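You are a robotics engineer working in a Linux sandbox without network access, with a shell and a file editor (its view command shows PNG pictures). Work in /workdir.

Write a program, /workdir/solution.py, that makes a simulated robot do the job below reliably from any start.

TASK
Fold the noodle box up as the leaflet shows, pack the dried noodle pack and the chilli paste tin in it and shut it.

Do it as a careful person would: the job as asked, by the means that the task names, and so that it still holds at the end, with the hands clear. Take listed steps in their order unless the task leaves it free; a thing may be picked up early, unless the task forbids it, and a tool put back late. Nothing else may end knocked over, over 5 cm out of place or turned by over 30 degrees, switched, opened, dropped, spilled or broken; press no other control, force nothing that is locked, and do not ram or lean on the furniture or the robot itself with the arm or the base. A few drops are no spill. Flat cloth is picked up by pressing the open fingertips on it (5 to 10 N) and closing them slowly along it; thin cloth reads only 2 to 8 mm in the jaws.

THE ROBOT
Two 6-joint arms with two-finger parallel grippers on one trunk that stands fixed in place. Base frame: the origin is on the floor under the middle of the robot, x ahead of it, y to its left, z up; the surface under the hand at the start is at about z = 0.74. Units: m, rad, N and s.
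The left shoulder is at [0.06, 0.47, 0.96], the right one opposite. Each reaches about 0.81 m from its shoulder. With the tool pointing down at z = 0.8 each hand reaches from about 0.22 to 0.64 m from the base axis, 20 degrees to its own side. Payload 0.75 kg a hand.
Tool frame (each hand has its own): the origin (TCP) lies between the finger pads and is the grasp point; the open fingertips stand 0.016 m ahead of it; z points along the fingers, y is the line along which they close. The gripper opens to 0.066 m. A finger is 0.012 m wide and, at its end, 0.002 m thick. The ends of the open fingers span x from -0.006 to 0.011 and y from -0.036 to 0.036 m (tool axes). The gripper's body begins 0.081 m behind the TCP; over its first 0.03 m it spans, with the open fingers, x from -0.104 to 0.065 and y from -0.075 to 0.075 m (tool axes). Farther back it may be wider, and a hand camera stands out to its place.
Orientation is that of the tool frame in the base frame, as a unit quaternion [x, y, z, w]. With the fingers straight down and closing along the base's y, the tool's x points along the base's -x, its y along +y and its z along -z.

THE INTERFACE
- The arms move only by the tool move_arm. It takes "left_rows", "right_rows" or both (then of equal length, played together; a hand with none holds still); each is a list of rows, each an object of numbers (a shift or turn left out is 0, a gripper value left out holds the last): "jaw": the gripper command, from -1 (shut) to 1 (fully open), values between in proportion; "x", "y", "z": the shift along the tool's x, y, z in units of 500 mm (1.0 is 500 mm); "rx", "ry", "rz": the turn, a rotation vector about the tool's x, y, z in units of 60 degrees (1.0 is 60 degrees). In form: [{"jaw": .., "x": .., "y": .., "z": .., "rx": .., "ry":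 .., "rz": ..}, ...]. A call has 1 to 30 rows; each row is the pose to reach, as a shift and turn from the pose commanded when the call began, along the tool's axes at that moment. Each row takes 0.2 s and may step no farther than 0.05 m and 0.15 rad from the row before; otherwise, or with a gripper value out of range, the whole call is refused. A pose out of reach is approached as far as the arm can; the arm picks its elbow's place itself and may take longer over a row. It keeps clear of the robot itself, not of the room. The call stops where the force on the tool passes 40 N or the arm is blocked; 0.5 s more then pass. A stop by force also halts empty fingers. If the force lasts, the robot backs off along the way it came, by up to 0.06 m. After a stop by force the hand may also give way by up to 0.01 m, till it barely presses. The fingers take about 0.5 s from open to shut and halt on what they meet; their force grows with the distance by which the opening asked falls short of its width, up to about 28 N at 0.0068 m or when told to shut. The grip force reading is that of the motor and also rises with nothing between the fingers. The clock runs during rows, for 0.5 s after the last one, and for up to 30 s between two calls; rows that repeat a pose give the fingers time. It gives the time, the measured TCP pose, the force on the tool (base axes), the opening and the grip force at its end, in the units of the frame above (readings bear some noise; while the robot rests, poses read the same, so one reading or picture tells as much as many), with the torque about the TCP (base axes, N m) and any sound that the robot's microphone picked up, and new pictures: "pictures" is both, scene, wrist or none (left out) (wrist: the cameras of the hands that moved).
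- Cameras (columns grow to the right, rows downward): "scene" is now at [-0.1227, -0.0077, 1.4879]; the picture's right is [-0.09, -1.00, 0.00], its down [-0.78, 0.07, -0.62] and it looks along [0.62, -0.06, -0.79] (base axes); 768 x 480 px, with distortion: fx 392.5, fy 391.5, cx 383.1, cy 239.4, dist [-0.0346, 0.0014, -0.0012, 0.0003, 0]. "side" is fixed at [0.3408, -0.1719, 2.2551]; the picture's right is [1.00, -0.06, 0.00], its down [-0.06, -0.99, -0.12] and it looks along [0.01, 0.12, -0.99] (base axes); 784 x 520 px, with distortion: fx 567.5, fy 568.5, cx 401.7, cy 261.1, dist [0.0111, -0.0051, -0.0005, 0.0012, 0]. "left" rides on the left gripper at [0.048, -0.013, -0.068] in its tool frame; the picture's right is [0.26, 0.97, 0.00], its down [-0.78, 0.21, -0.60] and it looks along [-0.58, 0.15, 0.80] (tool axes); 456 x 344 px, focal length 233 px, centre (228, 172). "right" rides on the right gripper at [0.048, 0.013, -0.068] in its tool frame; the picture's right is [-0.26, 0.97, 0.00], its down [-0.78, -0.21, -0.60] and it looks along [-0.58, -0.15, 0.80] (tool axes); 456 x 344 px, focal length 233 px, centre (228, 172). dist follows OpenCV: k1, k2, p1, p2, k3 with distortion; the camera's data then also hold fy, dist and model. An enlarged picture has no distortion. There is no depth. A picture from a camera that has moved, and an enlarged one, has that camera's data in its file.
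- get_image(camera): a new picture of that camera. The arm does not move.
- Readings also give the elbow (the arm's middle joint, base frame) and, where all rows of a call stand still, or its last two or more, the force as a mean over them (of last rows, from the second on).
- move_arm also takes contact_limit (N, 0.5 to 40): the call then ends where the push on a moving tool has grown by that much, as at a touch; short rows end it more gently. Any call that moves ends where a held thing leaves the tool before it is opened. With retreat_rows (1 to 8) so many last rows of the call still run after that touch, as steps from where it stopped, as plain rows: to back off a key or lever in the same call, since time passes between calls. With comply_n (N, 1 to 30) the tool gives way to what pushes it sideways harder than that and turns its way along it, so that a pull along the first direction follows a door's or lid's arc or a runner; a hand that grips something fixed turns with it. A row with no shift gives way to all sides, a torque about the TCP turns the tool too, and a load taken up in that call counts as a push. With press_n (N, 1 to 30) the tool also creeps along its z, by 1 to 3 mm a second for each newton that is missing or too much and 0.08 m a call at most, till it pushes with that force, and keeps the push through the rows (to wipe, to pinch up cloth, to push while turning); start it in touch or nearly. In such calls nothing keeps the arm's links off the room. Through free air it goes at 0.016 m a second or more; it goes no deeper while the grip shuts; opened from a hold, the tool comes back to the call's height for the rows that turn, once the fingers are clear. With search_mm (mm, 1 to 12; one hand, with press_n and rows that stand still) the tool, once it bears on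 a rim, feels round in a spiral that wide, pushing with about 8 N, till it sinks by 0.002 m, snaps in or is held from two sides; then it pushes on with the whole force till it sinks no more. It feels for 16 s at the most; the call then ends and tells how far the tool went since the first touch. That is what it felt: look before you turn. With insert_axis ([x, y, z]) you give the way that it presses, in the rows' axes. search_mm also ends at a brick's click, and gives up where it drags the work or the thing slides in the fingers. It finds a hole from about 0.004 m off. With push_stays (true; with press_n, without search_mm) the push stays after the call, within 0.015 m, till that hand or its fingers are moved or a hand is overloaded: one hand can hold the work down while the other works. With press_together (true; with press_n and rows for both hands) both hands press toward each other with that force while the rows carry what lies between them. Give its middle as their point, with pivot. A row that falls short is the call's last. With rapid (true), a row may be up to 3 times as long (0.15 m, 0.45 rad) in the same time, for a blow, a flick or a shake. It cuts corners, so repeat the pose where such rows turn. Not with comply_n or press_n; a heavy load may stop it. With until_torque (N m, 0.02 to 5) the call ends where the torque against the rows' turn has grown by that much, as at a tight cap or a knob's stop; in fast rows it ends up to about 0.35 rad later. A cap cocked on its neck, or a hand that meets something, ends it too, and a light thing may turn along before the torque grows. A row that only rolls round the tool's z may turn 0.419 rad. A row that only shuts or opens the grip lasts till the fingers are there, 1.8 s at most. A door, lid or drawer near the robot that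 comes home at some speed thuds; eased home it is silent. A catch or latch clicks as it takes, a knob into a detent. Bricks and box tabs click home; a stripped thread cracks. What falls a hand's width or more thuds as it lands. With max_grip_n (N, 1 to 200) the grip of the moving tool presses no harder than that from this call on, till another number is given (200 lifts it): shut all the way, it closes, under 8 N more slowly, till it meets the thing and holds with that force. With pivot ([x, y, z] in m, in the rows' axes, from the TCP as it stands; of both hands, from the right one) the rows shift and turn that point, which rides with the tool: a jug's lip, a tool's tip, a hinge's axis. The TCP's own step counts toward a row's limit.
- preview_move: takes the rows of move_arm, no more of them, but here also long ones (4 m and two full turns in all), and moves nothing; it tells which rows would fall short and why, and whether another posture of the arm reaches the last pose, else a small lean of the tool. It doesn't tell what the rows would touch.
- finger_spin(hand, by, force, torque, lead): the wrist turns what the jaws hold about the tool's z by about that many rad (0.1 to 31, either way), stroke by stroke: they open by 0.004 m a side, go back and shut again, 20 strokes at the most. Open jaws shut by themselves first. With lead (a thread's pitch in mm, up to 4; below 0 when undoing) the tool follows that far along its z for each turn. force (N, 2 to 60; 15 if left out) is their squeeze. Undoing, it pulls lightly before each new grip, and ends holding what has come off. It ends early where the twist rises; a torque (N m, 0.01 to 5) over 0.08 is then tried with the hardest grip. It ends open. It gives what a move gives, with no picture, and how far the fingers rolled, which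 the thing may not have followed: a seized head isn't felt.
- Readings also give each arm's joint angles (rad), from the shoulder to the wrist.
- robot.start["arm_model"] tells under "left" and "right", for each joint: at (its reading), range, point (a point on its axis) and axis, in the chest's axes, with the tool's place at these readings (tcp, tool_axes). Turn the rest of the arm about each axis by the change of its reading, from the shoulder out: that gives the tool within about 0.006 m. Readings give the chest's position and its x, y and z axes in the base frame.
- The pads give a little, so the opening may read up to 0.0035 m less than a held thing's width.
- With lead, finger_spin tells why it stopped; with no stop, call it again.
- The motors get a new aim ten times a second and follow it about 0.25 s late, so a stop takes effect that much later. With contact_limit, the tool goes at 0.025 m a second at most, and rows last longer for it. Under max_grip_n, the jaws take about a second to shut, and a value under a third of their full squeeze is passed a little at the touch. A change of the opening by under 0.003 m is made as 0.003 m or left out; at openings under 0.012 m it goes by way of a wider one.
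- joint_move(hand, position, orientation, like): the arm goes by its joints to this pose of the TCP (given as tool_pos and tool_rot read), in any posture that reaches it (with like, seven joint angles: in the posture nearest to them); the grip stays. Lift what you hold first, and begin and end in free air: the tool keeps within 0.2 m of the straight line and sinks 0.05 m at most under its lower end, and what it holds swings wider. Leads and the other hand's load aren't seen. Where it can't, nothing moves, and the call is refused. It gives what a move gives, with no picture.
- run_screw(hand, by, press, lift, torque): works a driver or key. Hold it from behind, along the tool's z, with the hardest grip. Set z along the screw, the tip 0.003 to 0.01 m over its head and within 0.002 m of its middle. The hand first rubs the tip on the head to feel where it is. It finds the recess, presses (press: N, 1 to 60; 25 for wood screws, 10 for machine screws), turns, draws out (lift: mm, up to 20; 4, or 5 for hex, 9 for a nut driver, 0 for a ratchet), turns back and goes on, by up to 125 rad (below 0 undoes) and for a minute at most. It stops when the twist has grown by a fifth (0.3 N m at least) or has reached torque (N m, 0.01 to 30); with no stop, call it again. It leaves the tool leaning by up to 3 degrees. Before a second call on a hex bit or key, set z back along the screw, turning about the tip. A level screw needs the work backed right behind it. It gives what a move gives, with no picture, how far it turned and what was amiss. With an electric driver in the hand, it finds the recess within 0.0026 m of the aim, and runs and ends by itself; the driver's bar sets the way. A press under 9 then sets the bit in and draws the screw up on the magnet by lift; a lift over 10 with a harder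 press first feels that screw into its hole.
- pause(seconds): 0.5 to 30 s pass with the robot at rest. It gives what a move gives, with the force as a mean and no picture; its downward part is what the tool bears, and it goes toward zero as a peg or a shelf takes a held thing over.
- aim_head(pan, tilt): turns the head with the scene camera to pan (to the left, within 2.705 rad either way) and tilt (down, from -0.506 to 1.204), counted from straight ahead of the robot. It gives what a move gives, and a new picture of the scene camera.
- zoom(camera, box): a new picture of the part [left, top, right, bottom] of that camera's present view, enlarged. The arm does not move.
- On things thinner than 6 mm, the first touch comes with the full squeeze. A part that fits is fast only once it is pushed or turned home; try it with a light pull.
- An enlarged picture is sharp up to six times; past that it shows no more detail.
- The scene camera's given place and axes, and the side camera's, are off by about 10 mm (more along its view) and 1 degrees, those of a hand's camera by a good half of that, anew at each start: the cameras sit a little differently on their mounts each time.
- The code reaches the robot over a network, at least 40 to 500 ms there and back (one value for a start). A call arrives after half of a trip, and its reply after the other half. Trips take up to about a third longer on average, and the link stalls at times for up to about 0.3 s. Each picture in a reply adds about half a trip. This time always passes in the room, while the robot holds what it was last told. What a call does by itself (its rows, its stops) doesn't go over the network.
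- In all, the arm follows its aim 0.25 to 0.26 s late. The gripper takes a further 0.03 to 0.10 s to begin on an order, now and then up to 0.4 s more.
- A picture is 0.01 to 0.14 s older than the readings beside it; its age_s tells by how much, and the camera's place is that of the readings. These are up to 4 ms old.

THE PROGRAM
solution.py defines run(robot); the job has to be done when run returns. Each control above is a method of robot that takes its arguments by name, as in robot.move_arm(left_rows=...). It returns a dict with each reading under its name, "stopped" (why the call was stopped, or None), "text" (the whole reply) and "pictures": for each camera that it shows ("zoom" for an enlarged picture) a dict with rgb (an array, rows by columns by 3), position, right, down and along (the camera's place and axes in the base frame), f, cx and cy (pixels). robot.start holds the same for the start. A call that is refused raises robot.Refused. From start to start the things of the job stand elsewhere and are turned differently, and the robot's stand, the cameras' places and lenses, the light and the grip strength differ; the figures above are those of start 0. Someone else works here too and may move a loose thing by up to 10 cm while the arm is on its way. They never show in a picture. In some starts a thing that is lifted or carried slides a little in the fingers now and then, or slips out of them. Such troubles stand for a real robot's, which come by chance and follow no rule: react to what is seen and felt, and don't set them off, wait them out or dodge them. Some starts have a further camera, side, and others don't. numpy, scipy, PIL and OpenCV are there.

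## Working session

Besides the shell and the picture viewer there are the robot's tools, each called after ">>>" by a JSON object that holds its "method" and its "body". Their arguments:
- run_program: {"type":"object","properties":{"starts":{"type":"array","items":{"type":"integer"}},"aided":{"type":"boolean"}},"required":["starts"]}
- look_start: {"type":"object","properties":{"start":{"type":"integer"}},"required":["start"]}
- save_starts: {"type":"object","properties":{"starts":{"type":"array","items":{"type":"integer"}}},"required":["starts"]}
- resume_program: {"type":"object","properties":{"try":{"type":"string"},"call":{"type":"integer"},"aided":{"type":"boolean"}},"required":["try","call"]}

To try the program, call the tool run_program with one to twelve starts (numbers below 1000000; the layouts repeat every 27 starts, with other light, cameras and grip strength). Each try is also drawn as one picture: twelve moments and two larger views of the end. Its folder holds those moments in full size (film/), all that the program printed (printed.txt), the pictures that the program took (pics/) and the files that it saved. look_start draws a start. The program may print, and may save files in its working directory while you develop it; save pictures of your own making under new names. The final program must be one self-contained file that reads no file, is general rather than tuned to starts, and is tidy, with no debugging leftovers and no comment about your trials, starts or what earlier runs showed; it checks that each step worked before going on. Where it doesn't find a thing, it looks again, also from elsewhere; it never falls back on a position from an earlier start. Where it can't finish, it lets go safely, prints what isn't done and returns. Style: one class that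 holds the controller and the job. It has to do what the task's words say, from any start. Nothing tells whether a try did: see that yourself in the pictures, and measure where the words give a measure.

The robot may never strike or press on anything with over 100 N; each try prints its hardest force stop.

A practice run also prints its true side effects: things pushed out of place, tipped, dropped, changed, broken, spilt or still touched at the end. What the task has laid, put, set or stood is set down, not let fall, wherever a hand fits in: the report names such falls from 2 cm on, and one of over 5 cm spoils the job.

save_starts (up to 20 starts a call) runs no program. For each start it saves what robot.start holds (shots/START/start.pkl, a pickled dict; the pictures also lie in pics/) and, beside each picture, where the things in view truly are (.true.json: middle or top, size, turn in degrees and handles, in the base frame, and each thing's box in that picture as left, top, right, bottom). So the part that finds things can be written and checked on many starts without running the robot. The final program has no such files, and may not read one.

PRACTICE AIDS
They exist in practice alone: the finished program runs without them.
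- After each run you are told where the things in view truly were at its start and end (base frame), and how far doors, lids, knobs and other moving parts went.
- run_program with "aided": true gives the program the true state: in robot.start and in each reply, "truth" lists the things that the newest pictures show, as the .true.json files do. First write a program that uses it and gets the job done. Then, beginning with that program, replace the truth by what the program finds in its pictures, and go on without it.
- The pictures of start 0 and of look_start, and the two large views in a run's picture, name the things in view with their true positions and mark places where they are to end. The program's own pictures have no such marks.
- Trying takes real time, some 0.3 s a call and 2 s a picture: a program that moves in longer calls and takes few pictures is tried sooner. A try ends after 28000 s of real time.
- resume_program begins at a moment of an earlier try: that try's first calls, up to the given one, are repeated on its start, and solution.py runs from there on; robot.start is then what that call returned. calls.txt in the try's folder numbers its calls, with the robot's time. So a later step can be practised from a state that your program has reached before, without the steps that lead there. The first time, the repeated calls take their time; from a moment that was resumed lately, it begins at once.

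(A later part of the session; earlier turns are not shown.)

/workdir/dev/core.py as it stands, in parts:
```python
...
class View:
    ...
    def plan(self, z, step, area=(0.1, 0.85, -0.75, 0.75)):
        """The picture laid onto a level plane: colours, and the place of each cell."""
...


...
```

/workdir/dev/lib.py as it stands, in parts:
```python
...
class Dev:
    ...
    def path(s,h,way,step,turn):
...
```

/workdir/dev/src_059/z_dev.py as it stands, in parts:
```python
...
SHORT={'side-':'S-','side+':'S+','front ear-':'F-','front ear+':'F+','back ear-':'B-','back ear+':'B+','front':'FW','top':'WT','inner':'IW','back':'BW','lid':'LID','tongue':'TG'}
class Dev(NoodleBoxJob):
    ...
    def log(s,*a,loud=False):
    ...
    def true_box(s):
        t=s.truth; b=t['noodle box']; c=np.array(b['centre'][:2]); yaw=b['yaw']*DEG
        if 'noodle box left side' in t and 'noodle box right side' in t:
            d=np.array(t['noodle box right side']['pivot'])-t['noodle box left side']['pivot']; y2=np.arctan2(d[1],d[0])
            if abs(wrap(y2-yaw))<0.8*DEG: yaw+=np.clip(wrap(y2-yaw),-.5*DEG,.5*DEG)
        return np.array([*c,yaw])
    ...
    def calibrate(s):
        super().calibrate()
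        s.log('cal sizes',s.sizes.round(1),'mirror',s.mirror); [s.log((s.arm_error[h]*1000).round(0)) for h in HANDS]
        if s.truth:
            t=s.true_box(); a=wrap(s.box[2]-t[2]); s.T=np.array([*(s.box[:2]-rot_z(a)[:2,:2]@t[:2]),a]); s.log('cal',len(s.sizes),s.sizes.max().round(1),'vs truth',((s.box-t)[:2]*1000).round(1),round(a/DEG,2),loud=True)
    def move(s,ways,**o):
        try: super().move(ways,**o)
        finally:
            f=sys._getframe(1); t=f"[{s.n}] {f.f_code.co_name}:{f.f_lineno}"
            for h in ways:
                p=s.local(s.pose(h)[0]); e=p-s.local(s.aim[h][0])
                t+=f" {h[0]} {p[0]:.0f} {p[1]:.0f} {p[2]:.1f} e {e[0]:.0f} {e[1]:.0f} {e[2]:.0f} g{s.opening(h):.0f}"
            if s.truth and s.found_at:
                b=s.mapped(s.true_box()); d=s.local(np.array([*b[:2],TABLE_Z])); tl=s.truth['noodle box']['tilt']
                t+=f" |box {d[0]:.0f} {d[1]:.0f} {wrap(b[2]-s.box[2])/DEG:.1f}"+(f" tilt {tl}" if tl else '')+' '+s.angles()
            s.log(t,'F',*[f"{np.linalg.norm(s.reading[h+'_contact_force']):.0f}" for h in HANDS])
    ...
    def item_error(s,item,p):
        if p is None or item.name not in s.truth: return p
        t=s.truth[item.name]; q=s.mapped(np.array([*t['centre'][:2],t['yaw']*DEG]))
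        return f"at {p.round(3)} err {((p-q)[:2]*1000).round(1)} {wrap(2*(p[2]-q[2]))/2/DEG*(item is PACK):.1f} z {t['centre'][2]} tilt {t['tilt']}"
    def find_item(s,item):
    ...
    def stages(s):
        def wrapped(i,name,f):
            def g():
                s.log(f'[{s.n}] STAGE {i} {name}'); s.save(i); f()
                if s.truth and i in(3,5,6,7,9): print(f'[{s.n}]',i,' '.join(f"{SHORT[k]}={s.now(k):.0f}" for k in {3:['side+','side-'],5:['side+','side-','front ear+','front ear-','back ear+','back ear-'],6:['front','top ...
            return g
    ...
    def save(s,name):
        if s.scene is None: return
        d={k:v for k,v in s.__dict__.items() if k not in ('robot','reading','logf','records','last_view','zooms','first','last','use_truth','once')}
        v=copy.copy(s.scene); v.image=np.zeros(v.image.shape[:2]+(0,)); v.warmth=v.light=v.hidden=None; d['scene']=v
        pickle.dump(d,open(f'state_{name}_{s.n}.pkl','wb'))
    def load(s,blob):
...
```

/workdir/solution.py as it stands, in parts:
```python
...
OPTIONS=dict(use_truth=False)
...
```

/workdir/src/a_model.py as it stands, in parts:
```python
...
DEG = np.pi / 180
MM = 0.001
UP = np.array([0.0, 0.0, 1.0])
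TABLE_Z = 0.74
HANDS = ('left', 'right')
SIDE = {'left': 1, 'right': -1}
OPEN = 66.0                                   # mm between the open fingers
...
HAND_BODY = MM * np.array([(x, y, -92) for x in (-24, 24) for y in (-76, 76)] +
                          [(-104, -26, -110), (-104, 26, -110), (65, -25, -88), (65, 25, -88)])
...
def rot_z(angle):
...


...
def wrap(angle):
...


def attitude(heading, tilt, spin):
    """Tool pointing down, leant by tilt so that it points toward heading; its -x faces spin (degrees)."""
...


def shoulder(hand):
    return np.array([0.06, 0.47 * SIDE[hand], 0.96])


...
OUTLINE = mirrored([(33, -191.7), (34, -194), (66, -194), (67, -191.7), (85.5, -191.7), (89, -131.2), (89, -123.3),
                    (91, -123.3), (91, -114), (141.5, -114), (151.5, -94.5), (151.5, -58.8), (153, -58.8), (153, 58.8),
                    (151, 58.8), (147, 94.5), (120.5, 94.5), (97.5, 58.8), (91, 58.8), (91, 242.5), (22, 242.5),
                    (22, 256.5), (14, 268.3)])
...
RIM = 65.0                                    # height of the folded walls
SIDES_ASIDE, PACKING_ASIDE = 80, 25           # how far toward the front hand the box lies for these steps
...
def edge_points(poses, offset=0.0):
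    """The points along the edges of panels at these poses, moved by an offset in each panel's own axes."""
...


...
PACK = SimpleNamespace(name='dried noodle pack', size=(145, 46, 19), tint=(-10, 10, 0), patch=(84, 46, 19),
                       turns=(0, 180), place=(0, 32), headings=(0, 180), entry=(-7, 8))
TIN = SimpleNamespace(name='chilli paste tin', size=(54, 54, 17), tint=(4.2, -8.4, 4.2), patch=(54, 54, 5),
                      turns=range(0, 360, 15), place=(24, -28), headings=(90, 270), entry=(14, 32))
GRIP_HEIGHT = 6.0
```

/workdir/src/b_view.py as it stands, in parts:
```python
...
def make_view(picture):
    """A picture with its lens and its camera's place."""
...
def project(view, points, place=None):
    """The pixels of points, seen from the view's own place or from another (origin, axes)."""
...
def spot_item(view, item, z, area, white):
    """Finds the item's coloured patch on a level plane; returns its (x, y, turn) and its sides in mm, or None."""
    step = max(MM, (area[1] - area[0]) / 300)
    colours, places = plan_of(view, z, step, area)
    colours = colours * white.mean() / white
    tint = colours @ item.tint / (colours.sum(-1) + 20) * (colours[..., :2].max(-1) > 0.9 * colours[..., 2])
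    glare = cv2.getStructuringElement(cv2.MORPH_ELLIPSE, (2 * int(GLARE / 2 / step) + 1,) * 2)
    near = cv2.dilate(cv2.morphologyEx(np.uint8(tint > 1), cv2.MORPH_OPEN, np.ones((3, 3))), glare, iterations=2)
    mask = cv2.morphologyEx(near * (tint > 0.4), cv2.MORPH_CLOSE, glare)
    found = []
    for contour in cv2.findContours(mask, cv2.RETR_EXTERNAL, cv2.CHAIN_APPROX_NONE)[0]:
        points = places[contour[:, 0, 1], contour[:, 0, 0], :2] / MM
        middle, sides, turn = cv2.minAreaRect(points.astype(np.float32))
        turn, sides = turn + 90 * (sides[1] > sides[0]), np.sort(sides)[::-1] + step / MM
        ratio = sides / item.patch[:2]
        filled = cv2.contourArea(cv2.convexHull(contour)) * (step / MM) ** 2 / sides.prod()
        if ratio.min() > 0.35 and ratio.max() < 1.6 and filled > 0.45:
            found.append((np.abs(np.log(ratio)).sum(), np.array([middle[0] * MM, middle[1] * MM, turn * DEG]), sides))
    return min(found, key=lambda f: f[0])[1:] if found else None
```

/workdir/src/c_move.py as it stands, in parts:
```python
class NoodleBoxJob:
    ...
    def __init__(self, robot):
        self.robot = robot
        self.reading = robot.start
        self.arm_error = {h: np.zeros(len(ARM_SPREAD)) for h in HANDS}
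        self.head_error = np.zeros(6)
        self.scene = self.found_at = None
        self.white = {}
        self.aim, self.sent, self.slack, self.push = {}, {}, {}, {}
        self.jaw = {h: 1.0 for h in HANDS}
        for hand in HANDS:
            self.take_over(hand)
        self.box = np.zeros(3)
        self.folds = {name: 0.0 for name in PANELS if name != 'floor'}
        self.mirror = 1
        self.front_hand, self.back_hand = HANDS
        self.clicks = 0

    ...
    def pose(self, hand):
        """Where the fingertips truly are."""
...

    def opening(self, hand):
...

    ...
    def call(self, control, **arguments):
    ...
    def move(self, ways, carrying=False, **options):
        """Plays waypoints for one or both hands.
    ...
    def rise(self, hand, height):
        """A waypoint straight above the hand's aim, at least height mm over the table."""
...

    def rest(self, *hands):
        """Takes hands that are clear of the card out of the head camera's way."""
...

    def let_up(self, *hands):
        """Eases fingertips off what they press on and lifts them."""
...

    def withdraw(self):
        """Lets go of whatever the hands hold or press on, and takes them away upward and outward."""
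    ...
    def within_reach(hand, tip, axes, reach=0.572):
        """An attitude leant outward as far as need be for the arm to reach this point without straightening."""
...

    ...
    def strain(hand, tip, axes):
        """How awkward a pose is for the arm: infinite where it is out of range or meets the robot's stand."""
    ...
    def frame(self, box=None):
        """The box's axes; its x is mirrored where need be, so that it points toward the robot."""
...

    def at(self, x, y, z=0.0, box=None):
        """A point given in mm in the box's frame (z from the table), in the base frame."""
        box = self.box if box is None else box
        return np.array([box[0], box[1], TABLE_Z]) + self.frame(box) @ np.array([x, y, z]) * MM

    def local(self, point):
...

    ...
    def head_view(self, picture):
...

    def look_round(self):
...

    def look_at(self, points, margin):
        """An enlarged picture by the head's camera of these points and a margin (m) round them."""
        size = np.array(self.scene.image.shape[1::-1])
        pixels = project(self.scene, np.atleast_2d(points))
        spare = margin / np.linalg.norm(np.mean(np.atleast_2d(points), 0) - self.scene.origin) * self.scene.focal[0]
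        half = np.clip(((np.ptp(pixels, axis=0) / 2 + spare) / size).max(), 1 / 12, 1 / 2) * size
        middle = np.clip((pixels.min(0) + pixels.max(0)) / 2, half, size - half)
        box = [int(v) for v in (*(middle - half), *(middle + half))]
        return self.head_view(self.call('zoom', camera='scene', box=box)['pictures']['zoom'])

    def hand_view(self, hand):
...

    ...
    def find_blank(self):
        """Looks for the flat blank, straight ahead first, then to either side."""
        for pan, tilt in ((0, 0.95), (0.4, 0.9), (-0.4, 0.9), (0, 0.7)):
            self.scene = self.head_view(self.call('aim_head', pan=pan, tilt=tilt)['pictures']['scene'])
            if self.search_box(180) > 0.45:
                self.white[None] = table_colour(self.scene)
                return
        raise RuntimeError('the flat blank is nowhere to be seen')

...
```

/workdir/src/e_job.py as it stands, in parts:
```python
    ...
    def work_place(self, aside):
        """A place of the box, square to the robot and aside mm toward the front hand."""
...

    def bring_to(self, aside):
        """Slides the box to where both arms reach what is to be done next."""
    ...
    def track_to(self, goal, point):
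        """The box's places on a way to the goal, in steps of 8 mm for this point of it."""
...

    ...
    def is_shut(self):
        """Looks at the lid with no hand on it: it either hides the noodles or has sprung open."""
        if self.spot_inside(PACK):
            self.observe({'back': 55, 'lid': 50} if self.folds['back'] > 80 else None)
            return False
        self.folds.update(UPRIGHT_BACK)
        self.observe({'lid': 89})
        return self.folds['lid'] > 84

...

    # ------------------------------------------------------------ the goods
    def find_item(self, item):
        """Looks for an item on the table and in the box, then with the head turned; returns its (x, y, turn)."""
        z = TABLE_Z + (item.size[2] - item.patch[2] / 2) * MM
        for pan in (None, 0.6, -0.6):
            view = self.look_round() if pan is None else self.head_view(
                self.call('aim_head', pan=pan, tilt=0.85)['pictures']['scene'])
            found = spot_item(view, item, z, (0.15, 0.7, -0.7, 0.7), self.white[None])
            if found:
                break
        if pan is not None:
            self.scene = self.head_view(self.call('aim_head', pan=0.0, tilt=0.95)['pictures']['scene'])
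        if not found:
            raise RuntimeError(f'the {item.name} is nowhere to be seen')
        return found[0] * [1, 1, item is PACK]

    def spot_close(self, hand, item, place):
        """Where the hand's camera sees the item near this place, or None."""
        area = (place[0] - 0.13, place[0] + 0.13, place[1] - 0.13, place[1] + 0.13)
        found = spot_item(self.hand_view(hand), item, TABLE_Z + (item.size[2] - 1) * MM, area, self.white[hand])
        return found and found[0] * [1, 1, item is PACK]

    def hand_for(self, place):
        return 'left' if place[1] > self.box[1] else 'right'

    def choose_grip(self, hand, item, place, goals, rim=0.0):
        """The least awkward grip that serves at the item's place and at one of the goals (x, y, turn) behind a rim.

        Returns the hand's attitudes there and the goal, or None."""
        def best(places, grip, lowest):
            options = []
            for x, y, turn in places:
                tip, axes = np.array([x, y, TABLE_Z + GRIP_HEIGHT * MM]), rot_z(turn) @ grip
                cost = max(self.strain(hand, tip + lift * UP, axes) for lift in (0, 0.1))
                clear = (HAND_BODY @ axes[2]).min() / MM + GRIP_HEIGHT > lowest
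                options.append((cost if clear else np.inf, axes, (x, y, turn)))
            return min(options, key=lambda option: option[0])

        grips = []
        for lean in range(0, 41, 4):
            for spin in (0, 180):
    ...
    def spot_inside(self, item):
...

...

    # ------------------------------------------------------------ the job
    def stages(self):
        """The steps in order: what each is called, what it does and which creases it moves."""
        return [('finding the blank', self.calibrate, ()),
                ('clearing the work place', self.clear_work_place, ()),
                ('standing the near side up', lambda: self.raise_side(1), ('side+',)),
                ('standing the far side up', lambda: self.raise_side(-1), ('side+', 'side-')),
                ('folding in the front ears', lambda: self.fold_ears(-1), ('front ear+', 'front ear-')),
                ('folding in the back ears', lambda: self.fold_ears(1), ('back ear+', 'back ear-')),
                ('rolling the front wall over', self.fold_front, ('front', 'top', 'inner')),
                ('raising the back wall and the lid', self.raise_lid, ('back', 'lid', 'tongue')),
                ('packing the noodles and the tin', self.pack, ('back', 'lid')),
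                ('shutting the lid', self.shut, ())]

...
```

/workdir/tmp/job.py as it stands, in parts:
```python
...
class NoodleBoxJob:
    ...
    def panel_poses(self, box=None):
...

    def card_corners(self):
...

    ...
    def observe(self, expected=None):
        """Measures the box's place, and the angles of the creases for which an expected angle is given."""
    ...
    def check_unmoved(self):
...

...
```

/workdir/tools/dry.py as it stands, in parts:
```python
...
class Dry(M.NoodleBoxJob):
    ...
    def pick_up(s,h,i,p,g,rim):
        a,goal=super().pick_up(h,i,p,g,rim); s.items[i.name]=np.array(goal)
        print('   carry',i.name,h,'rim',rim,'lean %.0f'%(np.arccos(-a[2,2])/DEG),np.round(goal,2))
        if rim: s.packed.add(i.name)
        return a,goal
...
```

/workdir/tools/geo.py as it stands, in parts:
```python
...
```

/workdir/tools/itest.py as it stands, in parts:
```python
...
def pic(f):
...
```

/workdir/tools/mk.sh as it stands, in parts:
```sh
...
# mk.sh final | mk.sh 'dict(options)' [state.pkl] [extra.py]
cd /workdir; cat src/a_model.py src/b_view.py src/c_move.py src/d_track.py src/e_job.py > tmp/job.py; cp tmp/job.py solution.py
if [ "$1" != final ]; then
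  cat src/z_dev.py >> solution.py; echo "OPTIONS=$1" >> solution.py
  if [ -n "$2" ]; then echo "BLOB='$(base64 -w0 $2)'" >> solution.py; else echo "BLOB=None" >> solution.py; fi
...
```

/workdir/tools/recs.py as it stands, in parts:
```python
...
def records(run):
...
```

```bash
cd /workdir; python3 - <<'E'
p='src/e_job.py'; s=open(p).read()
a=s.index('    # ------------------------------------------------------------ the goods'); b=s.index('    # ------------------------------------------------------------ the job')
s=s[:a]+'''    # ------------------------------------------------------------ the goods
    def views_of_table(self):
        """Ever more laborious looks at the table: ahead, to either side, and down on the box from each hand."""
        yield self.look_round()
        yield from [self.turn_head(pan, tilt) for pan, tilt in ((0.6, 0.85), (-0.6, 0.85), self.gaze)]
        for hand in HANDS:
            tip = np.array([self.box[0] - 0.03, self.box[1] + 0.05 * SIDE[hand], TABLE_Z + 0.22])
            self.move({hand: [dict(at=tip, axes=self.within_reach(hand, tip, attitude(0, 0, 90 * SIDE[hand]))), dict(rows=2)]})
            view = self.hand_view(hand)
            self.rest(hand)
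            yield view

    def find_item(self, item):
        """Looks for an item on the table and in the box; returns its (x, y, turn)."""
        z = TABLE_Z + (item.size[2] - item.patch[2] / 2) * MM
        for view in self.views_of_table():
            place = spot_item(view, item, z, (0.15, 0.66, -0.7, 0.7), self.white[view.hand])
            if place is not None:
                return place
        raise RuntimeError(f'the {item.name} is nowhere to be seen')

    def spot_near(self, view, item, place, lifted=0.0):
        """Where a view shows the item near this place, or None."""
        area = (place[0] - 0.13, place[0] + 0.13, place[1] - 0.13, place[1] + 0.13)
        return spot_item(view, item, TABLE_Z + lifted + (item.size[2] - 1) * MM, area, self.white[view.hand])

    def hand_for(self, place):
        return self.front_hand if self.in_box(place) or self.local(on_table(place))[1] < 0 else self.back_hand

    def in_box(self, place):
        x, y, _ = self.local(on_table(place))
        return self.folds['inner'] > 75 and abs(x) < 88 and -57 < y < 75

    def choose_grip(self, item, place, goals, rim=0.0):
        """The least awkward grip that serves at the item's place and at one of the goals (x, y, turn) behind a rim.

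        Returns the hand's attitudes there and the goal, or None."""
        def best(places, grip, lowest, obstacles):
            options = []
            for x, y, turn in places:
                tip, axes = on_table((x, y), GRIP_HEIGHT), rot_z(turn) @ grip
                cost = max(self.strain(hand, tip + lift * UP, axes) for lift in (0, 0.1))
                clear = (HAND_BODY @ axes[2]).min() / MM + GRIP_HEIGHT > lowest and not in_open_hand((obstacles - tip) @ axes)
                options.append((cost if clear else np.inf, axes, (x, y, turn)))
            return min(options, key=lambda option: option[0])

        hand, edges, grips = self.hand_for(place), edge_points(self.panel_poses()), []
        for lean in range(0, 41, 4):
            for spin in (0, 180):
                take = best([place + [0, 0, turn * DEG] for turn in item.turns], attitude(0, lean, spin), 10,
                            edges[edges[:, 2] > TABLE_Z + 0.03])
                put = best(goals, attitude(0, lean, spin), rim + 6, edges[:0])
                grips.append((take[0] + put[0] + 0.03 * lean, take[1], put[1], put[2]))
        cost, *grip = min(grips, key=lambda option: option[0])
        return grip if np.isfinite(cost) else None

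    def pick_up(self, hand, item, place, goals, rim):
        """Homes in on the item with the hand's camera and grips it; returns the attitude and place to set it down."""
        for looks in range(5):
            grip = self.choose_grip(item, place, goals, rim)
            if not grip or self.hand_for(place) != hand:
                raise RuntimeError(f'the {item.name} is out of reach')
            tip, axes = on_table(place, GRIP_HEIGHT), grip[0]
            high = tip + 0.19 * UP
            self.move({hand: [dict(at=high, axes=self.within_reach(hand, high, axes))] * (looks == 0) +
                       [dict(at=tip - 0.075 * axes[:, 2], axes=axes, gap=OPEN), dict(rows=3)]})
            aimed, place = place, self.spot_near(self.hand_view(hand), item, place)
            if place is None:
                raise RuntimeError(f'the {item.name} is not where it was seen')
            turn = wrap(2 * (place[2] - aimed[2])) / 2
            if np.linalg.norm((place - aimed)[:2]) < 0.008 and abs(turn) < 8 * DEG:
                break
        tip, axes, extra = on_table(place, GRIP_HEIGHT), rot_z(turn) @ axes, np.zeros(3)
        for height in (0.03, 0.024):
            self.move({hand: [dict(at=tip + extra - height * axes[:, 2], axes=axes, rows=3), dict(rows=2)]})
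            extra += 0.7 * (tip - height * axes[:, 2] - self.pose(hand)[0])
        seen = self.spot_near(self.hand_view(hand), item, place)
        if seen is None or np.linalg.norm((seen - place)[:2]) > 0.012:
            raise RuntimeError(f'the {item.name} is not where it was seen')
        self.move({hand: [dict(at=tip + extra, rows=4), dict(rows=2)]})
        self.move({hand: [dict(gap=0, rows=6)]}, max_grip_n=15)
        if min(abs(self.opening(hand) - side) for side in item.size[1:]) > 5:
            raise RuntimeError(f'the fingers missed the {item.name}')
        return grip[1:]

    def carry(self, item, place, goals, rim=0.0):
        """Carries an item to one of the goals, low over the table or over the rim of the box, and sets it down."""
        hand = self.hand_for(place)
        axes, goal = self.pick_up(hand, item, place, goals, rim)
        width, down = self.opening(hand), on_table(goal, GRIP_HEIGHT + 2 * (rim > 0))
        entry = down + self.frame() @ [0, *item.entry] * MM if rim else down + 0.018 * UP
        over, height, across = np.array([*entry[:2], down[2] + (rim + 30) * MM]), rim + 38, []
        if rim and hand == self.back_hand:
            height = (self.card_corners()[:, 2].max() - TABLE_Z) / MM + 40
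            across = [dict(at=self.at(0, 170, height), axes=axes), dict(at=self.at(0, 50, 150))]
        try:
            self.move({hand: [dict(self.rise(hand, 25), rows=3), self.rise(hand, height)] + across +
                       [dict(at=over, axes=axes), dict(rows=2)]}, carrying=True)
            if self.opening(hand) < width - 10:
                raise RuntimeError(f'the {item.name} has slipped')
            tip = self.pose(hand)[0]
            held = self.spot_near(self.hand_view(hand), item, tip, tip[2] - TABLE_Z - GRIP_HEIGHT * MM)
            slid = np.zeros(3) if held is None else np.clip(held - tip, -0.02, 0.02)
            extra = (0.7 * (over - tip) - slid) * [1, 1, 0]
            self.move({hand: [dict(at=over + extra), dict(at=entry + extra, rows=6),
                              dict(at=[*(down + extra)[:2], entry[2]], rows=4),
                              dict(at=down + extra, push=[0, 0, -2], rows=6), dict(rows=2)]}, carrying=True)
        except RuntimeError:
            if self.opening(hand) > width - 10:
                self.set_down(hand)
            raise
        self.move({hand: [dict(gap=width + 7, rows=3), dict(at=down + extra + 0.025 * UP, push=[0, 0, 0], rows=3),
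                          dict(at=over)] + across[::-1]}, max_grip_n=200)
        self.rest(hand)

    def set_down(self, hand):
        """Lowers what a hand still holds until it meets whatever is below it."""
        with suppress(RuntimeError):
            self.move({hand: [dict(at=on_table(self.pose(hand)[0], GRIP_HEIGHT))]}, carrying=True, contact_limit=12)

    def draw_out(self, item, place):
        """Presses the fingertips on an item that the hand has no room to grip, and slides it off the stand or the box."""
        hand, top = self.hand_for(place), on_table(place, item.size[2])
        heading = 0 if place[0] < 0.28 else 90 * SIDE[hand]
        out = rot_z(heading * DEG)[:, 0]
        axes = min((attitude(heading, -30, spin) for spin in (heading, heading + 180)),
                   key=lambda axes: self.strain(hand, top, axes))
        self.move({hand: [dict(at=top - 0.15 * axes[:, 2], axes=axes, gap=12), dict(at=top - 0.012 * axes[:, 2]),
                          dict(at=top, push=-5 * UP, rows=4), dict(at=top + 0.11 * out, push=2 * out - 5 * UP, rows=14)]})
        self.let_up(hand)
        self.rest(hand)

    def in_the_way(self, item, place):
        """Whether an item at this place would meet the sliding blank, or the hand that works on the lid's end."""
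        hull = cv2.convexHull(np.array(OUTLINE, np.float32))
        boxes = self.track_to(self.work_place(SIDES_ASIDE), (0, 100))[::3]
        boxes += [self.work_place(aside) for aside in range(-70, SIDES_ASIDE + 30, 20)]
        along = (item.size[0] - item.size[1]) / 2 * MM * rot_z(place[2])[:, 0]
        points = [on_table(place) + s * along for s in (-1, 0, 1)]
        return any(cv2.pointPolygonTest(hull, tuple(((point - self.at(0, 0, 0, box)) @ self.frame(box) / MM)[:2]), True)
                   > -0.7 * item.size[1] - 12 for box in boxes for point in points)

    def put_aside(self, item, place):
        """Moves an item to free table beside the box."""
        spots = [(x, y * SIDE[self.hand_for(place)], 0) for y in (0.44, 0.48, 0.52) for x in (0.42, 0.46)]
        x, y, _ = next((spot for spot in spots if not self.in_the_way(item, spot)), spots[-1])
        goals = [(x, y, turn * DEG) for turn in item.turns]
        if self.choose_grip(item, place, goals):
            self.carry(item, place, goals)
        else:
            self.draw_out(item, place)

    def clear_work_place(self):
        """Moves the goods aside where they lie on the blank or in the way of the work."""
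        self.observe()
        for item in (PACK, TIN):
            place = self.find_item(item)
            if self.in_the_way(item, place):
                self.put_aside(item, place)
                if self.in_the_way(item, self.find_item(item)):
                    raise RuntimeError(f'the {item.name} is still in the way')
        self.observe()

    def places_in_box(self, item):
        """The noodles go along the back and the tin in front of them, unless they have slipped to the front."""
        x, y = item.place
        if item is TIN and self.local(on_table(self.find_item(PACK)))[1] < 0:
            y = PACK.place[1]
        return [(*self.at(x, y)[:2], self.box[2] + heading * DEG) for heading in item.headings]

    def pack(self, item):
        """Lays an item in the box. One that has slipped into it is set right if the fingers fit round it."""
        self.bring_to(PACKING_ASIDE)
        goals, place = self.places_in_box(item), self.find_item(item)
        for _ in range(3):
            if not self.in_box(place) and not self.choose_grip(item, place, goals, RIM):
                self.put_aside(item, place)
                place = self.find_item(item)
        self.check_unmoved()
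        try:
            self.carry(item, place, goals, RIM)
        except RuntimeError:
            if not self.in_box(place):
                raise
            self.withdraw()
        self.observe()
        if not self.in_box(self.find_item(item)):
            raise RuntimeError(f'the {item.name} does not lie in the box')

'''+s[b:]
s=s.replace("""                ('packing the noodles and the tin', self.pack, ('back', 'lid')),
""","""                ('packing the noodles', lambda: self.pack(PACK), ('back', 'lid')),
                ('packing the tin', lambda: self.pack(TIN), ('back', 'lid')),
""")
s=s.replace("        if self.spot_inside(PACK):\n","        if self.spot_near(self.look_at(self.at(0, 0), 0.13), PACK, self.box) is not None:\n")
open(p,'w').write(s)
p='src/a_model.py'; s=open(p).read()
s=s.replace('''def shoulder(hand):''','''def on_table(place, height=0.0):
    """The point that lies height mm over the table at this place."""
    return np.array([place[0], place[1], TABLE_Z + height * MM])


def in_open_hand(points):
    """Whether any of these points (tool axes, from the fingertips) lies in the wedge that the open fingers sweep."""
    x, y, z = points.T / MM
    return np.any((z < 0) & (abs(x) < 10 - 0.15 * z) & (abs(y) < np.minimum(37 - 0.4 * z, 80)))


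def shoulder(hand):''')
open(p,'w').write(s)
p='src/b_view.py'; s=open(p).read()
s=s.replace("returns its (x, y, turn) and its sides in mm, or None.","returns its (x, y, turn), or None.")
s=s.replace('''            found.append((np.abs(np.log(ratio)).sum(), np.array([middle[0] * MM, middle[1] * MM, turn * DEG]), sides))
    return min(found, key=lambda f: f[0])[1:] if found else None''','''            found.append((np.abs(np.log(ratio)).sum(), middle[0] * MM, middle[1] * MM, turn * DEG * (item is PACK)))
    return np.array(min(found)[1:]) if found else None''')
open(p,'w').write(s)
p='src/c_move.py'; s=open(p).read()
s=s.replace("self.scene = self.found_at = None","self.scene = self.gaze = self.found_at = None")
s=s.replace('''    def look_at(self, points, margin):''','''    def turn_head(self, pan, tilt):
        self.scene = self.head_view(self.call('aim_head', pan=pan, tilt=tilt)['pictures']['scene'])
        return self.scene

    def look_at(self, points, margin):''')
s=s.replace('''        for pan, tilt in ((0, 0.95), (0.4, 0.9), (-0.4, 0.9), (0, 0.7)):
            self.scene = self.head_view(self.call('aim_head', pan=pan, tilt=tilt)['pictures']['scene'])
''','''        for self.gaze in ((0, 0.95), (0.4, 0.9), (-0.4, 0.9), (0, 0.7)):
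            self.turn_head(*self.gaze)
''')
s=s.replace("        return np.array([box[0], box[1], TABLE_Z]) + self.frame(box)","        return on_table(box) + self.frame(box)")
open(p,'w').write(s)
E
cat > tmp/t2.py <<'E'
import sys; sys.path.insert(0,'tools')
from itest import *
import job
# other red or green things on the table: blank out the true item and see what is found
for run in sorted(glob.glob('runs/0[56][09]_start[5-7][0-9]')):
    white=records(run)[0]['white']; v=make_view(pic(sorted(glob.glob(run+'/pics/*_scene.png'))[3])); o=''
    for item in (PACK,TIN):
        z=TABLE_Z+(item.size[2]-item.patch[2]/2)*MM; p=spot_item(v,item,z,(0.15,0.66,-0.7,0.7),white)
        cv2.circle(v.image,tuple(np.int32(project(v,np.array([*p[:2],z])))),30,tuple(map(float,white)),-1)
        q=spot_item(v,item,z,(0.15,0.66,-0.7,0.7),white)
        if q is not None: o+=f' {item.name} {q.round(2)}'
    if o: print(run,o)
E
tools/mk.sh 'dict(use_truth=False)'; python3 tmp/t2.py; grep -h -i 'mug' shots/*/pics/*scene.true.json | head -2; python3 - <<'E'
import json,glob
for n in range(27):
    T={t['name']:t for f in glob.glob(f'/workdir/shots/{n}/pics/*.true.json') for t in json.load(open(f))['things']}
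    print({k:(t.get('centre'),t.get('size')) for k,t in T.items() if not k.startswith(('noodle','dried','chilli','leaflet'))} or '',end='')
E
```

```text
(no output)
```

```bash
cd /workdir; python3 - <<'E'
p='src/e_job.py'; s=open(p).read()
s=s.replace("        return self.front_hand if self.in_box(place) or self.local(on_table(place))[1] < 0 else self.back_hand","        return self.front_hand if self.in_box(place) else 'left' if place[1] > self.box[1] else 'right'")
open(p,'w').write(s)
p='src/z_dev.py'; s=open(p).read()
a=s.index('    def spot_close'); b=s.index('    def stages')
s=s[:a]+'''    def spot_near(s,view,item,place,lifted=0.0):
        p=super().spot_near(view,item,place,lifted); s.log(f'[{s.n}] close',item.name,s.item_error(item,p),'held %s'%((p-place)[:2]*1000).round(0) if lifted and p is not None else ''); return p
'''+s[b:]
s=s.replace("""return f"at {p.round(3)} err""","""return f"at {s.local(on_table(p))[:2].round(0)} err""")
s=s.replace("if s.truth and i in(3,5,6,7,9)","if s.truth and i in(7,)").replace("9:list(SHORT)}","10:list(SHORT)}")
s=s.replace("round(a/DEG,2),loud=True)","round(a/DEG,2))")
open(p,'w').write(s)
import json,glob
C=[{t['name']:t for f in glob.glob(f'/workdir/shots/{n}/pics/*.true.json') for t in json.load(open(f))['things']}['noodle box']['centre'][:2] for n in range(27)]
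open('tools/inject_head.py','w').write('CENTRES='+repr(C)+'''
class Inject(Dev):
    """PLAN: layout -> [(function, nth move in it, action, condition on (fraction, local tip))]"""
    def __init__(s,robot):
        super().__init__(robot); c=s.truth['noodle box']['centre'][:2]
        s.plan=list(PLAN.get(int(np.linalg.norm(np.array(CENTRES)-c,axis=1).argmin()),[])); s.counts={}; s.now_doing=None; s.kept=None; s.dy=0; s.item=None
    def carry(s,item,place,goals,rim=0.0):
        s.item=(item is PACK and 'pack' or 'tin')+('' if rim else '_aside'); return super().carry(item,place,goals,rim)
    def guide(s,y,z,force=0.0,**m): return super().guide(y-s.dy,z,force,**m)
    def tuck_tongue(s):
        s.dy=25 if 'badtuck' in s.plan else 0
        if s.dy: s.plan.remove('badtuck'); print('INJECT badtuck')
        return super().tuck_tongue()
    def choose_grip(s,item,place,goals,rim=0.0):
        if rim and 'draw' in s.plan: s.plan.remove('draw'); print('INJECT draw'); s.draw_out(item,place); raise RuntimeError('drawn')
        return super().choose_grip(item,place,goals,rim)
    def move(s,ways,**o):
        name=sys._getframe(1).f_code.co_name; name=s.item if name=='carry' else name
        k=s.counts[name]=s.counts.get(name,0)+1
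        s.now_doing=next((p for p in s.plan if p[:2]==(name,k)),None); s.frame_up=sys._getframe(1)
        try: super().move(ways,**o)
        finally:
            if s.kept: s.sent,s.kept=s.kept,None
    def play(s,goals,options):
        p,s.now_doing=s.now_doing,None
        if not p: return super().play(goals,options)
        h=list(goals[0])[0]; k=next((i for i,g in enumerate(goals) if p[3](i/len(goals),s.local(g[h][0]))),len(goals)-1)+1
        why,_=super().play(goals[:k],options); print('INJECT',p[:3],s.local(s.pose(h)[0]).round(0))
        if p[2]=='drop':
            g=goals[k-1][h]; super().play([{h:(*g[:2],j)} for j in (1,1,1,1,-1,-1,-1,-1)],{})
        for h in goals[k-1]: s.jaw[h]=goals[k-1][h][2]
        s.kept=None if why else dict(s.sent); return 'injected',[]
def run(robot):
    s=Inject(robot); s.__dict__.update(OPTIONS); s.run()
''')
E
sed -i 's/f=sys._getframe(1); t=f"\[{s.n}\] {f.f_code/f=getattr(s,"frame_up",sys._getframe(1)); t=f"[{s.n}] {f.f_code/' src/z_dev.py
sed -i "s/'first','last','use_truth','once')/'first','last','use_truth','once','plan','frame_up','now_doing')/" src/z_dev.py
cp tools/inject_head.py tmp/extra.py; cat >> tmp/extra.py <<'E'
half=lambda f,p:f>=0.5; end=lambda f,p:f>=0.9
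PLAN={0:[('pack',1,'drop',lambda f,p:p[1]<150)],
 1:[('pack',1,'drop',lambda f,p:p[1]>-70)],
 3:[('pack',1,'drop',lambda f,p:p[1]>-115)],
 4:[('tin',1,'drop',lambda f,p:p[1]<140)],
 6:[('pack',1,'drop',lambda f,p:p[1]>-35),('tin',1,'drop',end)],
 23:[('lift_far_side',2,'drop',end),('fold_side',2,'stop',lambda f,p:f>0.65)],
 24:[('fold_ear',2,'stop',half),('raise_front',9,'stop',lambda f,p:f>0.1)],
 26:[('roll_front',5,'stop',end),('fold_tongue',2,'stop',half)],
 12:[('raise_back',1,'stop',half),('tuck_tongue',4,'stop',end)],
 13:['badtuck'], 14:['draw'], 5:[('tin',1,'drop',lambda f,p:p[1]>-75),('prise',9,'stop',half)]}
E
tools/mk.sh 'dict(use_truth=False)' '' tmp/extra.py
python3 - <<'E'
p='tools/dry.py'; s=open(p).read()
a=s.index("    def spot_close"); b=s.index("    def pick_up")
s=s[:a]+"""    def hand_view(s,h): return h
    def look_at(s,*a): return None
    def spot_near(s,h,i,p,lifted=0):
        if h is None: return p if s.folds['back']<80 else None
        s.robot.width[h]=i.size[1]*MM; return p
"""+s[b:]
s=s.replace("s.items[i.name]=np.array(goal)","s.items[i.name]=np.array(goal)*[1,1,i is M.PACK]")
open(p,'w').write(s)
E
python3 tools/dry.py -f 0 1 14 25 24 7 2>&1 | tail -40
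```

```text
== layout 0
   carry dried noodle pack left rim 65.0 lean 12 [0.41 0.01 0.  ]
   carry chilli paste tin right rim 65.0 lean 4 [ 0.39 -0.05  4.71]
The box is folded, packed and shut.
calls 184 time 639.0
== layout 1
   carry chilli paste tin right rim 0.0 lean 0 [ 0.42 -0.44  0.  ]
   carry dried noodle pack left rim 65.0 lean 16 [ 0.41 -0.01  6.28]
   carry chilli paste tin right rim 65.0 lean 20 [0.39 0.05 7.85]
The box is folded, packed and shut.
calls 193 time 659.3000000000001
== layout 14
   carry chilli paste tin right rim 0.0 lean 0 [ 0.42 -0.44  0.  ]
   carry dried noodle pack left rim 65.0 lean 16 [ 0.41 -0.01  6.28]
   carry chilli paste tin right rim 65.0 lean 20 [0.39 0.05 7.85]
The box is folded, packed and shut.
calls 194 time 668.4
== layout 25
While packing the noodles: the dried noodle pack is out of reach
While packing the noodles: the dried noodle pack is out of reach
While packing the noodles: the dried noodle pack is out of reach
While packing the noodles: the dried noodle pack is out of reach
Not done: packing the noodles, packing the tin, shutting the lid
calls 187 time 651.5
== layout 24
   carry chilli paste tin right rim 0.0 lean 0 [ 0.42 -0.44  0.  ]
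   carry dried noodle pack left rim 65.0 lean 16 [ 0.41 -0.01  6.28]
   carry chilli paste tin right rim 65.0 lean 20 [0.39 0.05 7.85]
The box is folded, packed and shut.
calls 194 time 662.1999999999999
== layout 7
   carry dried noodle pack left rim 0.0 lean 0 [0.42 0.44 3.14]
   carry chilli paste tin right rim 0.0 lean 0 [ 0.42 -0.44  0.  ]
   carry dried noodle pack left rim 65.0 lean 16 [ 0.41 -0.01  6.28]
   carry chilli paste tin right rim 65.0 lean 20 [0.39 0.05 7.85]
The box is folded, packed and shut.
calls 203 time 687.3000000000001
```

```bash
cd /workdir; grep -h '\] \(find\|close\|put_aside\)' runs/059_start79/log.txt | cut -c1-150 | head; sed -i "s/    def hand_view(s,h): return h/    def hand_view(s,h): return h\n    def draw_out(s,i,p): super().draw_out(i,p); s.items[i.name]=p+[0.1,0,0]; print('   draw')/" tools/dry.py; python3 tools/dry.py 25 2>&1 | tail -9 | cut -c1-200
```

```text
[84] find dried noodle pack at [0.232 0.399 1.571] err [0.4 4.7] -6.0 z 0.749 tilt 0
[85] find chilli paste tin at [ 0.367 -0.387  0.   ] err [-0.5  0.3] 0.0 z 0.748 tilt 0
[290] find dried noodle pack at [0.232 0.399 1.571] err [0.4 4.7] -6.0 z 0.749 tilt 0
[291] put_aside:1438 l 66 -374 21.1 e 5 1 2 g12 |box 0 -0 0.3  F 29 2
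[294] find dried noodle pack at [0.356 0.397 1.67 ] err [5.6 3.9] -0.3 z 0.749 tilt 0
[297] close dried noodle pack at [0.35  0.392 1.676] err [ 0.1 -0.9] 0.0 z 0.749 tilt 0
[300] close dried noodle pack at [0.35  0.392 1.678] err [ 0.3 -1. ] 0.1 z 0.749 tilt 0
[310] find chilli paste tin at [ 0.367 -0.387  0.   ] err [-0.5  0.3] 0.0 z 0.748 tilt 0
[313] close chilli paste tin at [ 0.368 -0.388  0.   ] err [ 0.  -0.7] 0.0 z 0.748 tilt 0
[316] close chilli paste tin at [ 0.368 -0.388  0.   ] err [ 0.5 -0.7] 0.0 z 0.748 tilt 0
   carry dried noodle pack left rim 65.0 lean 16 [ 0.41 -0.01  6.28]
   carry chilli paste tin right rim 65.0 lean 20 [0.39 0.05 7.85]
!! 177 ['shut:1317', 'tuck_tongue:1276'] right box: -5 finger/tongue
!! 179 ['shut:1317', 'tuck_tongue:1281'] right box: 0 finger/lid
!! 180 ['shut:1317', 'tuck_tongue:1283'] right box: -5 finger/lid
!! 183 ['shut:1319', 'press_lid:1294'] arms: 7 finger/finger; left box: 2 finger/lid
!! 185 ['shut:1319', 'press_lid:1296'] left box: 5 finger/lid
The box is folded, packed and shut.
calls 187 time 646.9
```

>>> {"method": "run_program", "body": {"starts": [81,82,84,85,86,87,93,94,95,104,105,107], "aided": true}}

```text
start 81: the program ran to its end; ended at 1025 s after 403 calls; force stops 0; side effects: kit noodles was dropped, not set down; dried noodle pack was let fall 17 cm into its place; picture: runs/061_start81/film.png
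truly, at the start (base frame, m): noodle box middle [0.349, 0.09, 0.741], turned 15.0 degrees; dried noodle pack middle [0.297, 0.449, 0.749], turned -4.0 degrees; noodle box inside top [0.348, 0.093, 0.742], turned 15.0 degrees; chilli paste tin middle [0.341, -0.455, 0.748], turned -50.0 degrees; noodle box back wall middle [0.324, 0.181, 0.741], turned to -0.0 degrees (shut 90.0, open 0.0); noodle box lid middle [0.301, 0.268, 0.741], turned to 0.0 degrees (shut 90.0, open 0.0); noodle box right back ear middle [0.454, 0.197, 0.741], turned to 0.0 degrees (shut 90.0, open 0.0); noodle box left front ear middle [0.254, -0.025, 0.741], turned to -0.0 degrees (shut 90.0, open 0.0); noodle box right side middle [0.467, 0.122, 0.741], turned to 0.0 degrees (shut 90.0, open 0.0); noodle box wall top middle [0.383, -0.032, 0.741], turned to -0.0 degrees (shut 90.0, open 0.0); noodle box inner wall middle [0.392, -0.066, 0.741], turned to -0.0 degrees (shut 90.0, open 0.0); noodle box lid tongue middle [0.282, 0.336, 0.741], turned to 0.0 degrees (shut 90.0, open 0.0); noodle box front wall middle [0.373, 0.001, 0.741], turned to -0.0 degrees (shut 90.0, open 0.0); noodle box left side middle [0.231, 0.058, 0.741], turned to 0.0 degrees (shut 90.0, open 0.0); noodle box left back ear middle [0.205, 0.129, 0.741], turned to 0.0 degrees (shut 90.0, open 0.0); noodle box right front ear middle [0.489, 0.039, 0.741], turned to -0.0 degrees (shut 90.0, open 0.0)
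truly, at the end (base frame, m): noodle box middle [0.401, 0.194, 0.776], turned -1.0 degrees; dried noodle pack middle [0.4, 0.335, 0.751], turned 179.0 degrees; noodle box inside top [0.401, 0.197, 0.775], turned -1.0 degrees; chilli paste tin middle [0.341, -0.455, 0.748], turned -50.0 degrees; noodle box lid tongue middle [0.405, 0.43, 0.752], turned to 67.3 degrees (shut 90.0, open 0.0); noodle box left back ear middle [0.326, 0.266, 0.773], turned to 87.4 degrees (shut 90.0, open 0.0); noodle box lid middle [0.404, 0.367, 0.741], turned to 0.0 degrees (shut 90.0, open 0.0); noodle box wall top middle [0.401, 0.182, 0.861], turned to 87.6 degrees (shut 90.0, open 0.0); noodle box left side middle [0.31, 0.213, 0.802], turned to 88.9 degrees (shut 90.0, open 0.0); noodle box left front ear middle [0.336, 0.165, 0.836], turned to 89.5 degrees (shut 90.0, open 0.0); noodle box inner wall middle [0.401, 0.168, 0.834], turned to 93.5 degrees (shut 90.0, open 0.0); noodle box back wall middle [0.402, 0.276, 0.741], turned to 35.0 degrees (shut 90.0, open 0.0); noodle box front wall middle [0.401, 0.161, 0.837], turned to 88.7 degrees (shut 90.0, open 0.0); noodle box right back ear middle [0.478, 0.263, 0.773], turned to 88.4 degrees (shut 90.0, open 0.0); noodle box right front ear middle [0.465, 0.163, 0.836], turned to 89.5 degrees (shut 90.0, open 0.0); noodle box right side middle [0.493, 0.21, 0.802], turned to 88.9 degrees (shut 90.0, open 0.0)
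truly, parts that move: noodle box back wall turns from 90 (shut) to 0 (open) degrees: -0 at the start, -0.6 to 88.9 on the way, 35 at the end; noodle box lid turns from 90 (shut) to 0 (open) degrees: 0 at the start, -0.1 to 9.2 on the way, 0 at the end; noodle box right back ear turns from 90 (shut) to 0 (open) degrees: 0 at the start, -0.1 to 150.2 on the way, 88.4 at the end; noodle box left front ear turns from 90 (shut) to 0 (open) degrees: -0 at the start, -10 to 149 on the way, 89.5 at the end; noodle box right side turns from 90 (shut) to 0 (open) degrees: 0 at the start, 0 to 147.6 on the way, 88.9 at the end; noodle box wall top turns from 90 (shut) to 0 (open) degrees: -0 at the start, -0 to 102 on the way, 87.6 at the end; noodle box inner wall turns from 90 (shut) to 0 (open) degrees: -0 at the start, -0.1 to 100 on the way, 93.5 at the end; noodle box lid tongue turns from 90 (shut) to 0 (open) degrees: 0 at the start, 0 to 115.7 on the way, 67.3 at the end
[278] 7 BW=44 LID=2 TG=68
INJECT ('pack', 1, 'drop') [  2. 147. 178.]
While packing the noodles: a move was stopped: None
While drawing back: the box does not look as it should
While drawing back: the box does not look as it should
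While drawing back: the box does not look as it should
While packing the noodles: the box does not look as it should
While drawing back: the box does not look as it should
While drawing back: the box does not look as it should
While drawing back: the box does not look as it should
While packing the noodles: the box does not look as it should
While drawing back: the box does not look as it should
While drawing back: the box does not look as it should
While drawing back: the box does not look as it should
While packing the noodles: the box does not look as it should
While drawing back: the box does not look as it should
While drawing back: the box does not look as it should
While drawing back: the box does not look as it should
Not done: packing the noodles, packing the tin, shutting the lid

start 82: the program ran to its end; ended at 1025 s after 381 calls; force stops 0; side effects: none; picture: runs/061_start82/film.png
truly, at the start (base frame, m): noodle box middle [0.412, 0.05, 0.741], turned 160.0 degrees; dried noodle pack middle [0.449, 0.437, 0.749], turned -53.0 degrees; noodle box inside top [0.411, 0.047, 0.742], turned 160.0 degrees; chilli paste tin middle [0.337, -0.212, 0.75], turned 42.0 degrees; noodle box inner wall middle [0.467, 0.202, 0.741], turned to -0.0 degrees (shut 90.0, open 0.0); noodle box back wall middle [0.38, -0.038, 0.741], turned to 0.0 degrees (shut 90.0, open 0.0); noodle box wall top middle [0.455, 0.169, 0.741], turned to -0.0 degrees (shut 90.0, open 0.0); noodle box lid middle [0.349, -0.123, 0.741], turned to 0.0 degrees (shut 90.0, open 0.0); noodle box front wall middle [0.443, 0.136, 0.741], turned to -0.0 degrees (shut 90.0, open 0.0); noodle box right front ear middle [0.327, 0.172, 0.741], turned to -0.0 degrees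 (shut 90.0, open 0.0); noodle box right back ear middle [0.265, 0.023, 0.741], turned to 0.0 degrees (shut 90.0, open 0.0); noodle box lid tongue middle [0.325, -0.19, 0.741], turned to -0.1 degrees (shut 90.0, open 0.0); noodle box right side middle [0.297, 0.091, 0.741], turned to -0.0 degrees (shut 90.0, open 0.0); noodle box left back ear middle [0.507, -0.065, 0.741], turned to 0.0 degrees (shut 90.0, open 0.0); noodle box left side middle [0.526, 0.008, 0.741], turned to 0.0 degrees (shut 90.0, open 0.0); noodle box left front ear middle [0.555, 0.089, 0.741], turned to 0.0 degrees (shut 90.0, open 0.0)
truly, at the end (base frame, m): noodle box middle [0.411, 0.025, 0.741], turned 179.0 degrees; dried noodle pack middle [0.411, -0.006, 0.751], turned -1.0 degrees; noodle box inside top [0.41, 0.022, 0.742], turned 179.0 degrees; chilli paste tin middle [0.387, 0.051, 0.75], turned -98.0 degrees; noodle box wall top middle [0.412, 0.083, 0.803], turned to 90.5 degrees (shut 90.0, open 0.0); noodle box lid tongue middle [0.412, 0.083, 0.793], turned to 81.7 degrees (shut 90.0, open 0.0); noodle box right front ear middle [0.348, 0.085, 0.772], turned to 90.8 degrees (shut 90.0, open 0.0); noodle box front wall middle [0.412, 0.087, 0.772], turned to 89.2 degrees (shut 90.0, open 0.0); noodle box inner wall middle [0.412, 0.079, 0.772], turned to 90.8 degrees (shut 90.0, open 0.0); noodle box left front ear middle [0.476, 0.082, 0.772], turned to 89.5 degrees (shut 90.0, open 0.0)
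truly, parts that move: noodle box inner wall turns from 90 (shut) to 0 (open) degrees: -0 at the start, -0.1 to 98.6 on the way, 90.8 at the end; noodle box back wall turns from 90 (shut) to 0 (open) degrees: 0 at the start, -0.7 to 90.5 on the way, 90.4 at the end; noodle box wall top turns from 90 (shut) to 0 (open) degrees: -0 at the start, -0 to 102 on the way, 90.5 at the end; noodle box lid turns from 90 (shut) to 0 (open) degrees: 0 at the start, -0.1 to 89.8 on the way, 89.8 at the end; noodle box front wall turns from 90 (shut) to 0 (open) degrees: -0 at the start, -0.1 to 90.4 on the way, 89.2 at the end; noodle box right front ear turns from 90 (shut) to 0 (open) degrees: -0 at the start, -10.3 to 148.7 on the way, 90.8 at the end; noodle box right back ear turns from 90 (shut) to 0 (open) degrees: 0 at the start, 0 to 144.7 on the way, 89.9 at the end; noodle box lid tongue turns from 90 (shut) to 0 (open) degrees: -0.1 at the start, -0.1 to 116.5 on the way, 81.7 at the end
[286] 7 BW=43 LID=1 TG=68
INJECT ('pack', 1, 'drop') [ -6. -58. 100.]
While packing the noodles: a move was stopped: None
While packing the noodles: the box has been moved
The box is folded, packed and shut.

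start 84: the program ran to its end; ended at 1077 s after 379 calls; force stops 0; side effects: kit noodles was dropped, not set down; dried noodle pack was let fall 6 cm into its place; picture: runs/061_start84/film.png
truly, at the start (base frame, m): noodle box middle [0.339, 0.032, 0.741], turned -146.0 degrees; dried noodle pack middle [0.392, 0.463, 0.749], turned -123.0 degrees; noodle box inside top [0.34, 0.029, 0.742], turned -146.0 degrees; chilli paste tin middle [0.333, -0.255, 0.748], turned 66.0 degrees; noodle box back wall middle [0.391, -0.046, 0.741], turned to -0.0 degrees (shut 90.0, open 0.0); noodle box right back ear middle [0.274, -0.103, 0.741], turned to 0.0 degrees (shut 90.0, open 0.0); noodle box lid middle [0.442, -0.121, 0.741], turned to 0.0 degrees (shut 90.0, open 0.0); noodle box right side middle [0.237, -0.037, 0.741], turned to 0.0 degrees (shut 90.0, open 0.0); noodle box lid tongue middle [0.481, -0.179, 0.741], turned to 0.0 degrees (shut 90.0, open 0.0); noodle box left front ear middle [0.391, 0.171, 0.741], turned to -0.0 degrees (shut 90.0, open 0.0); noodle box left back ear middle [0.487, 0.042, 0.741], turned to 0.0 degrees (shut 90.0, open 0.0); noodle box right front ear middle [0.189, 0.035, 0.741], turned to -0.0 degrees (shut 90.0, open 0.0); noodle box front wall middle [0.287, 0.108, 0.741], turned to -0.0 degrees (shut 90.0, open 0.0); noodle box left side middle [0.44, 0.1, 0.741], turned to 0.0 degrees (shut 90.0, open 0.0); noodle box wall top middle [0.267, 0.137, 0.741], turned to -0.0 degrees (shut 90.0, open 0.0); noodle box inner wall middle [0.248, 0.166, 0.741], turned to -0.0 degrees (shut 90.0, open 0.0)
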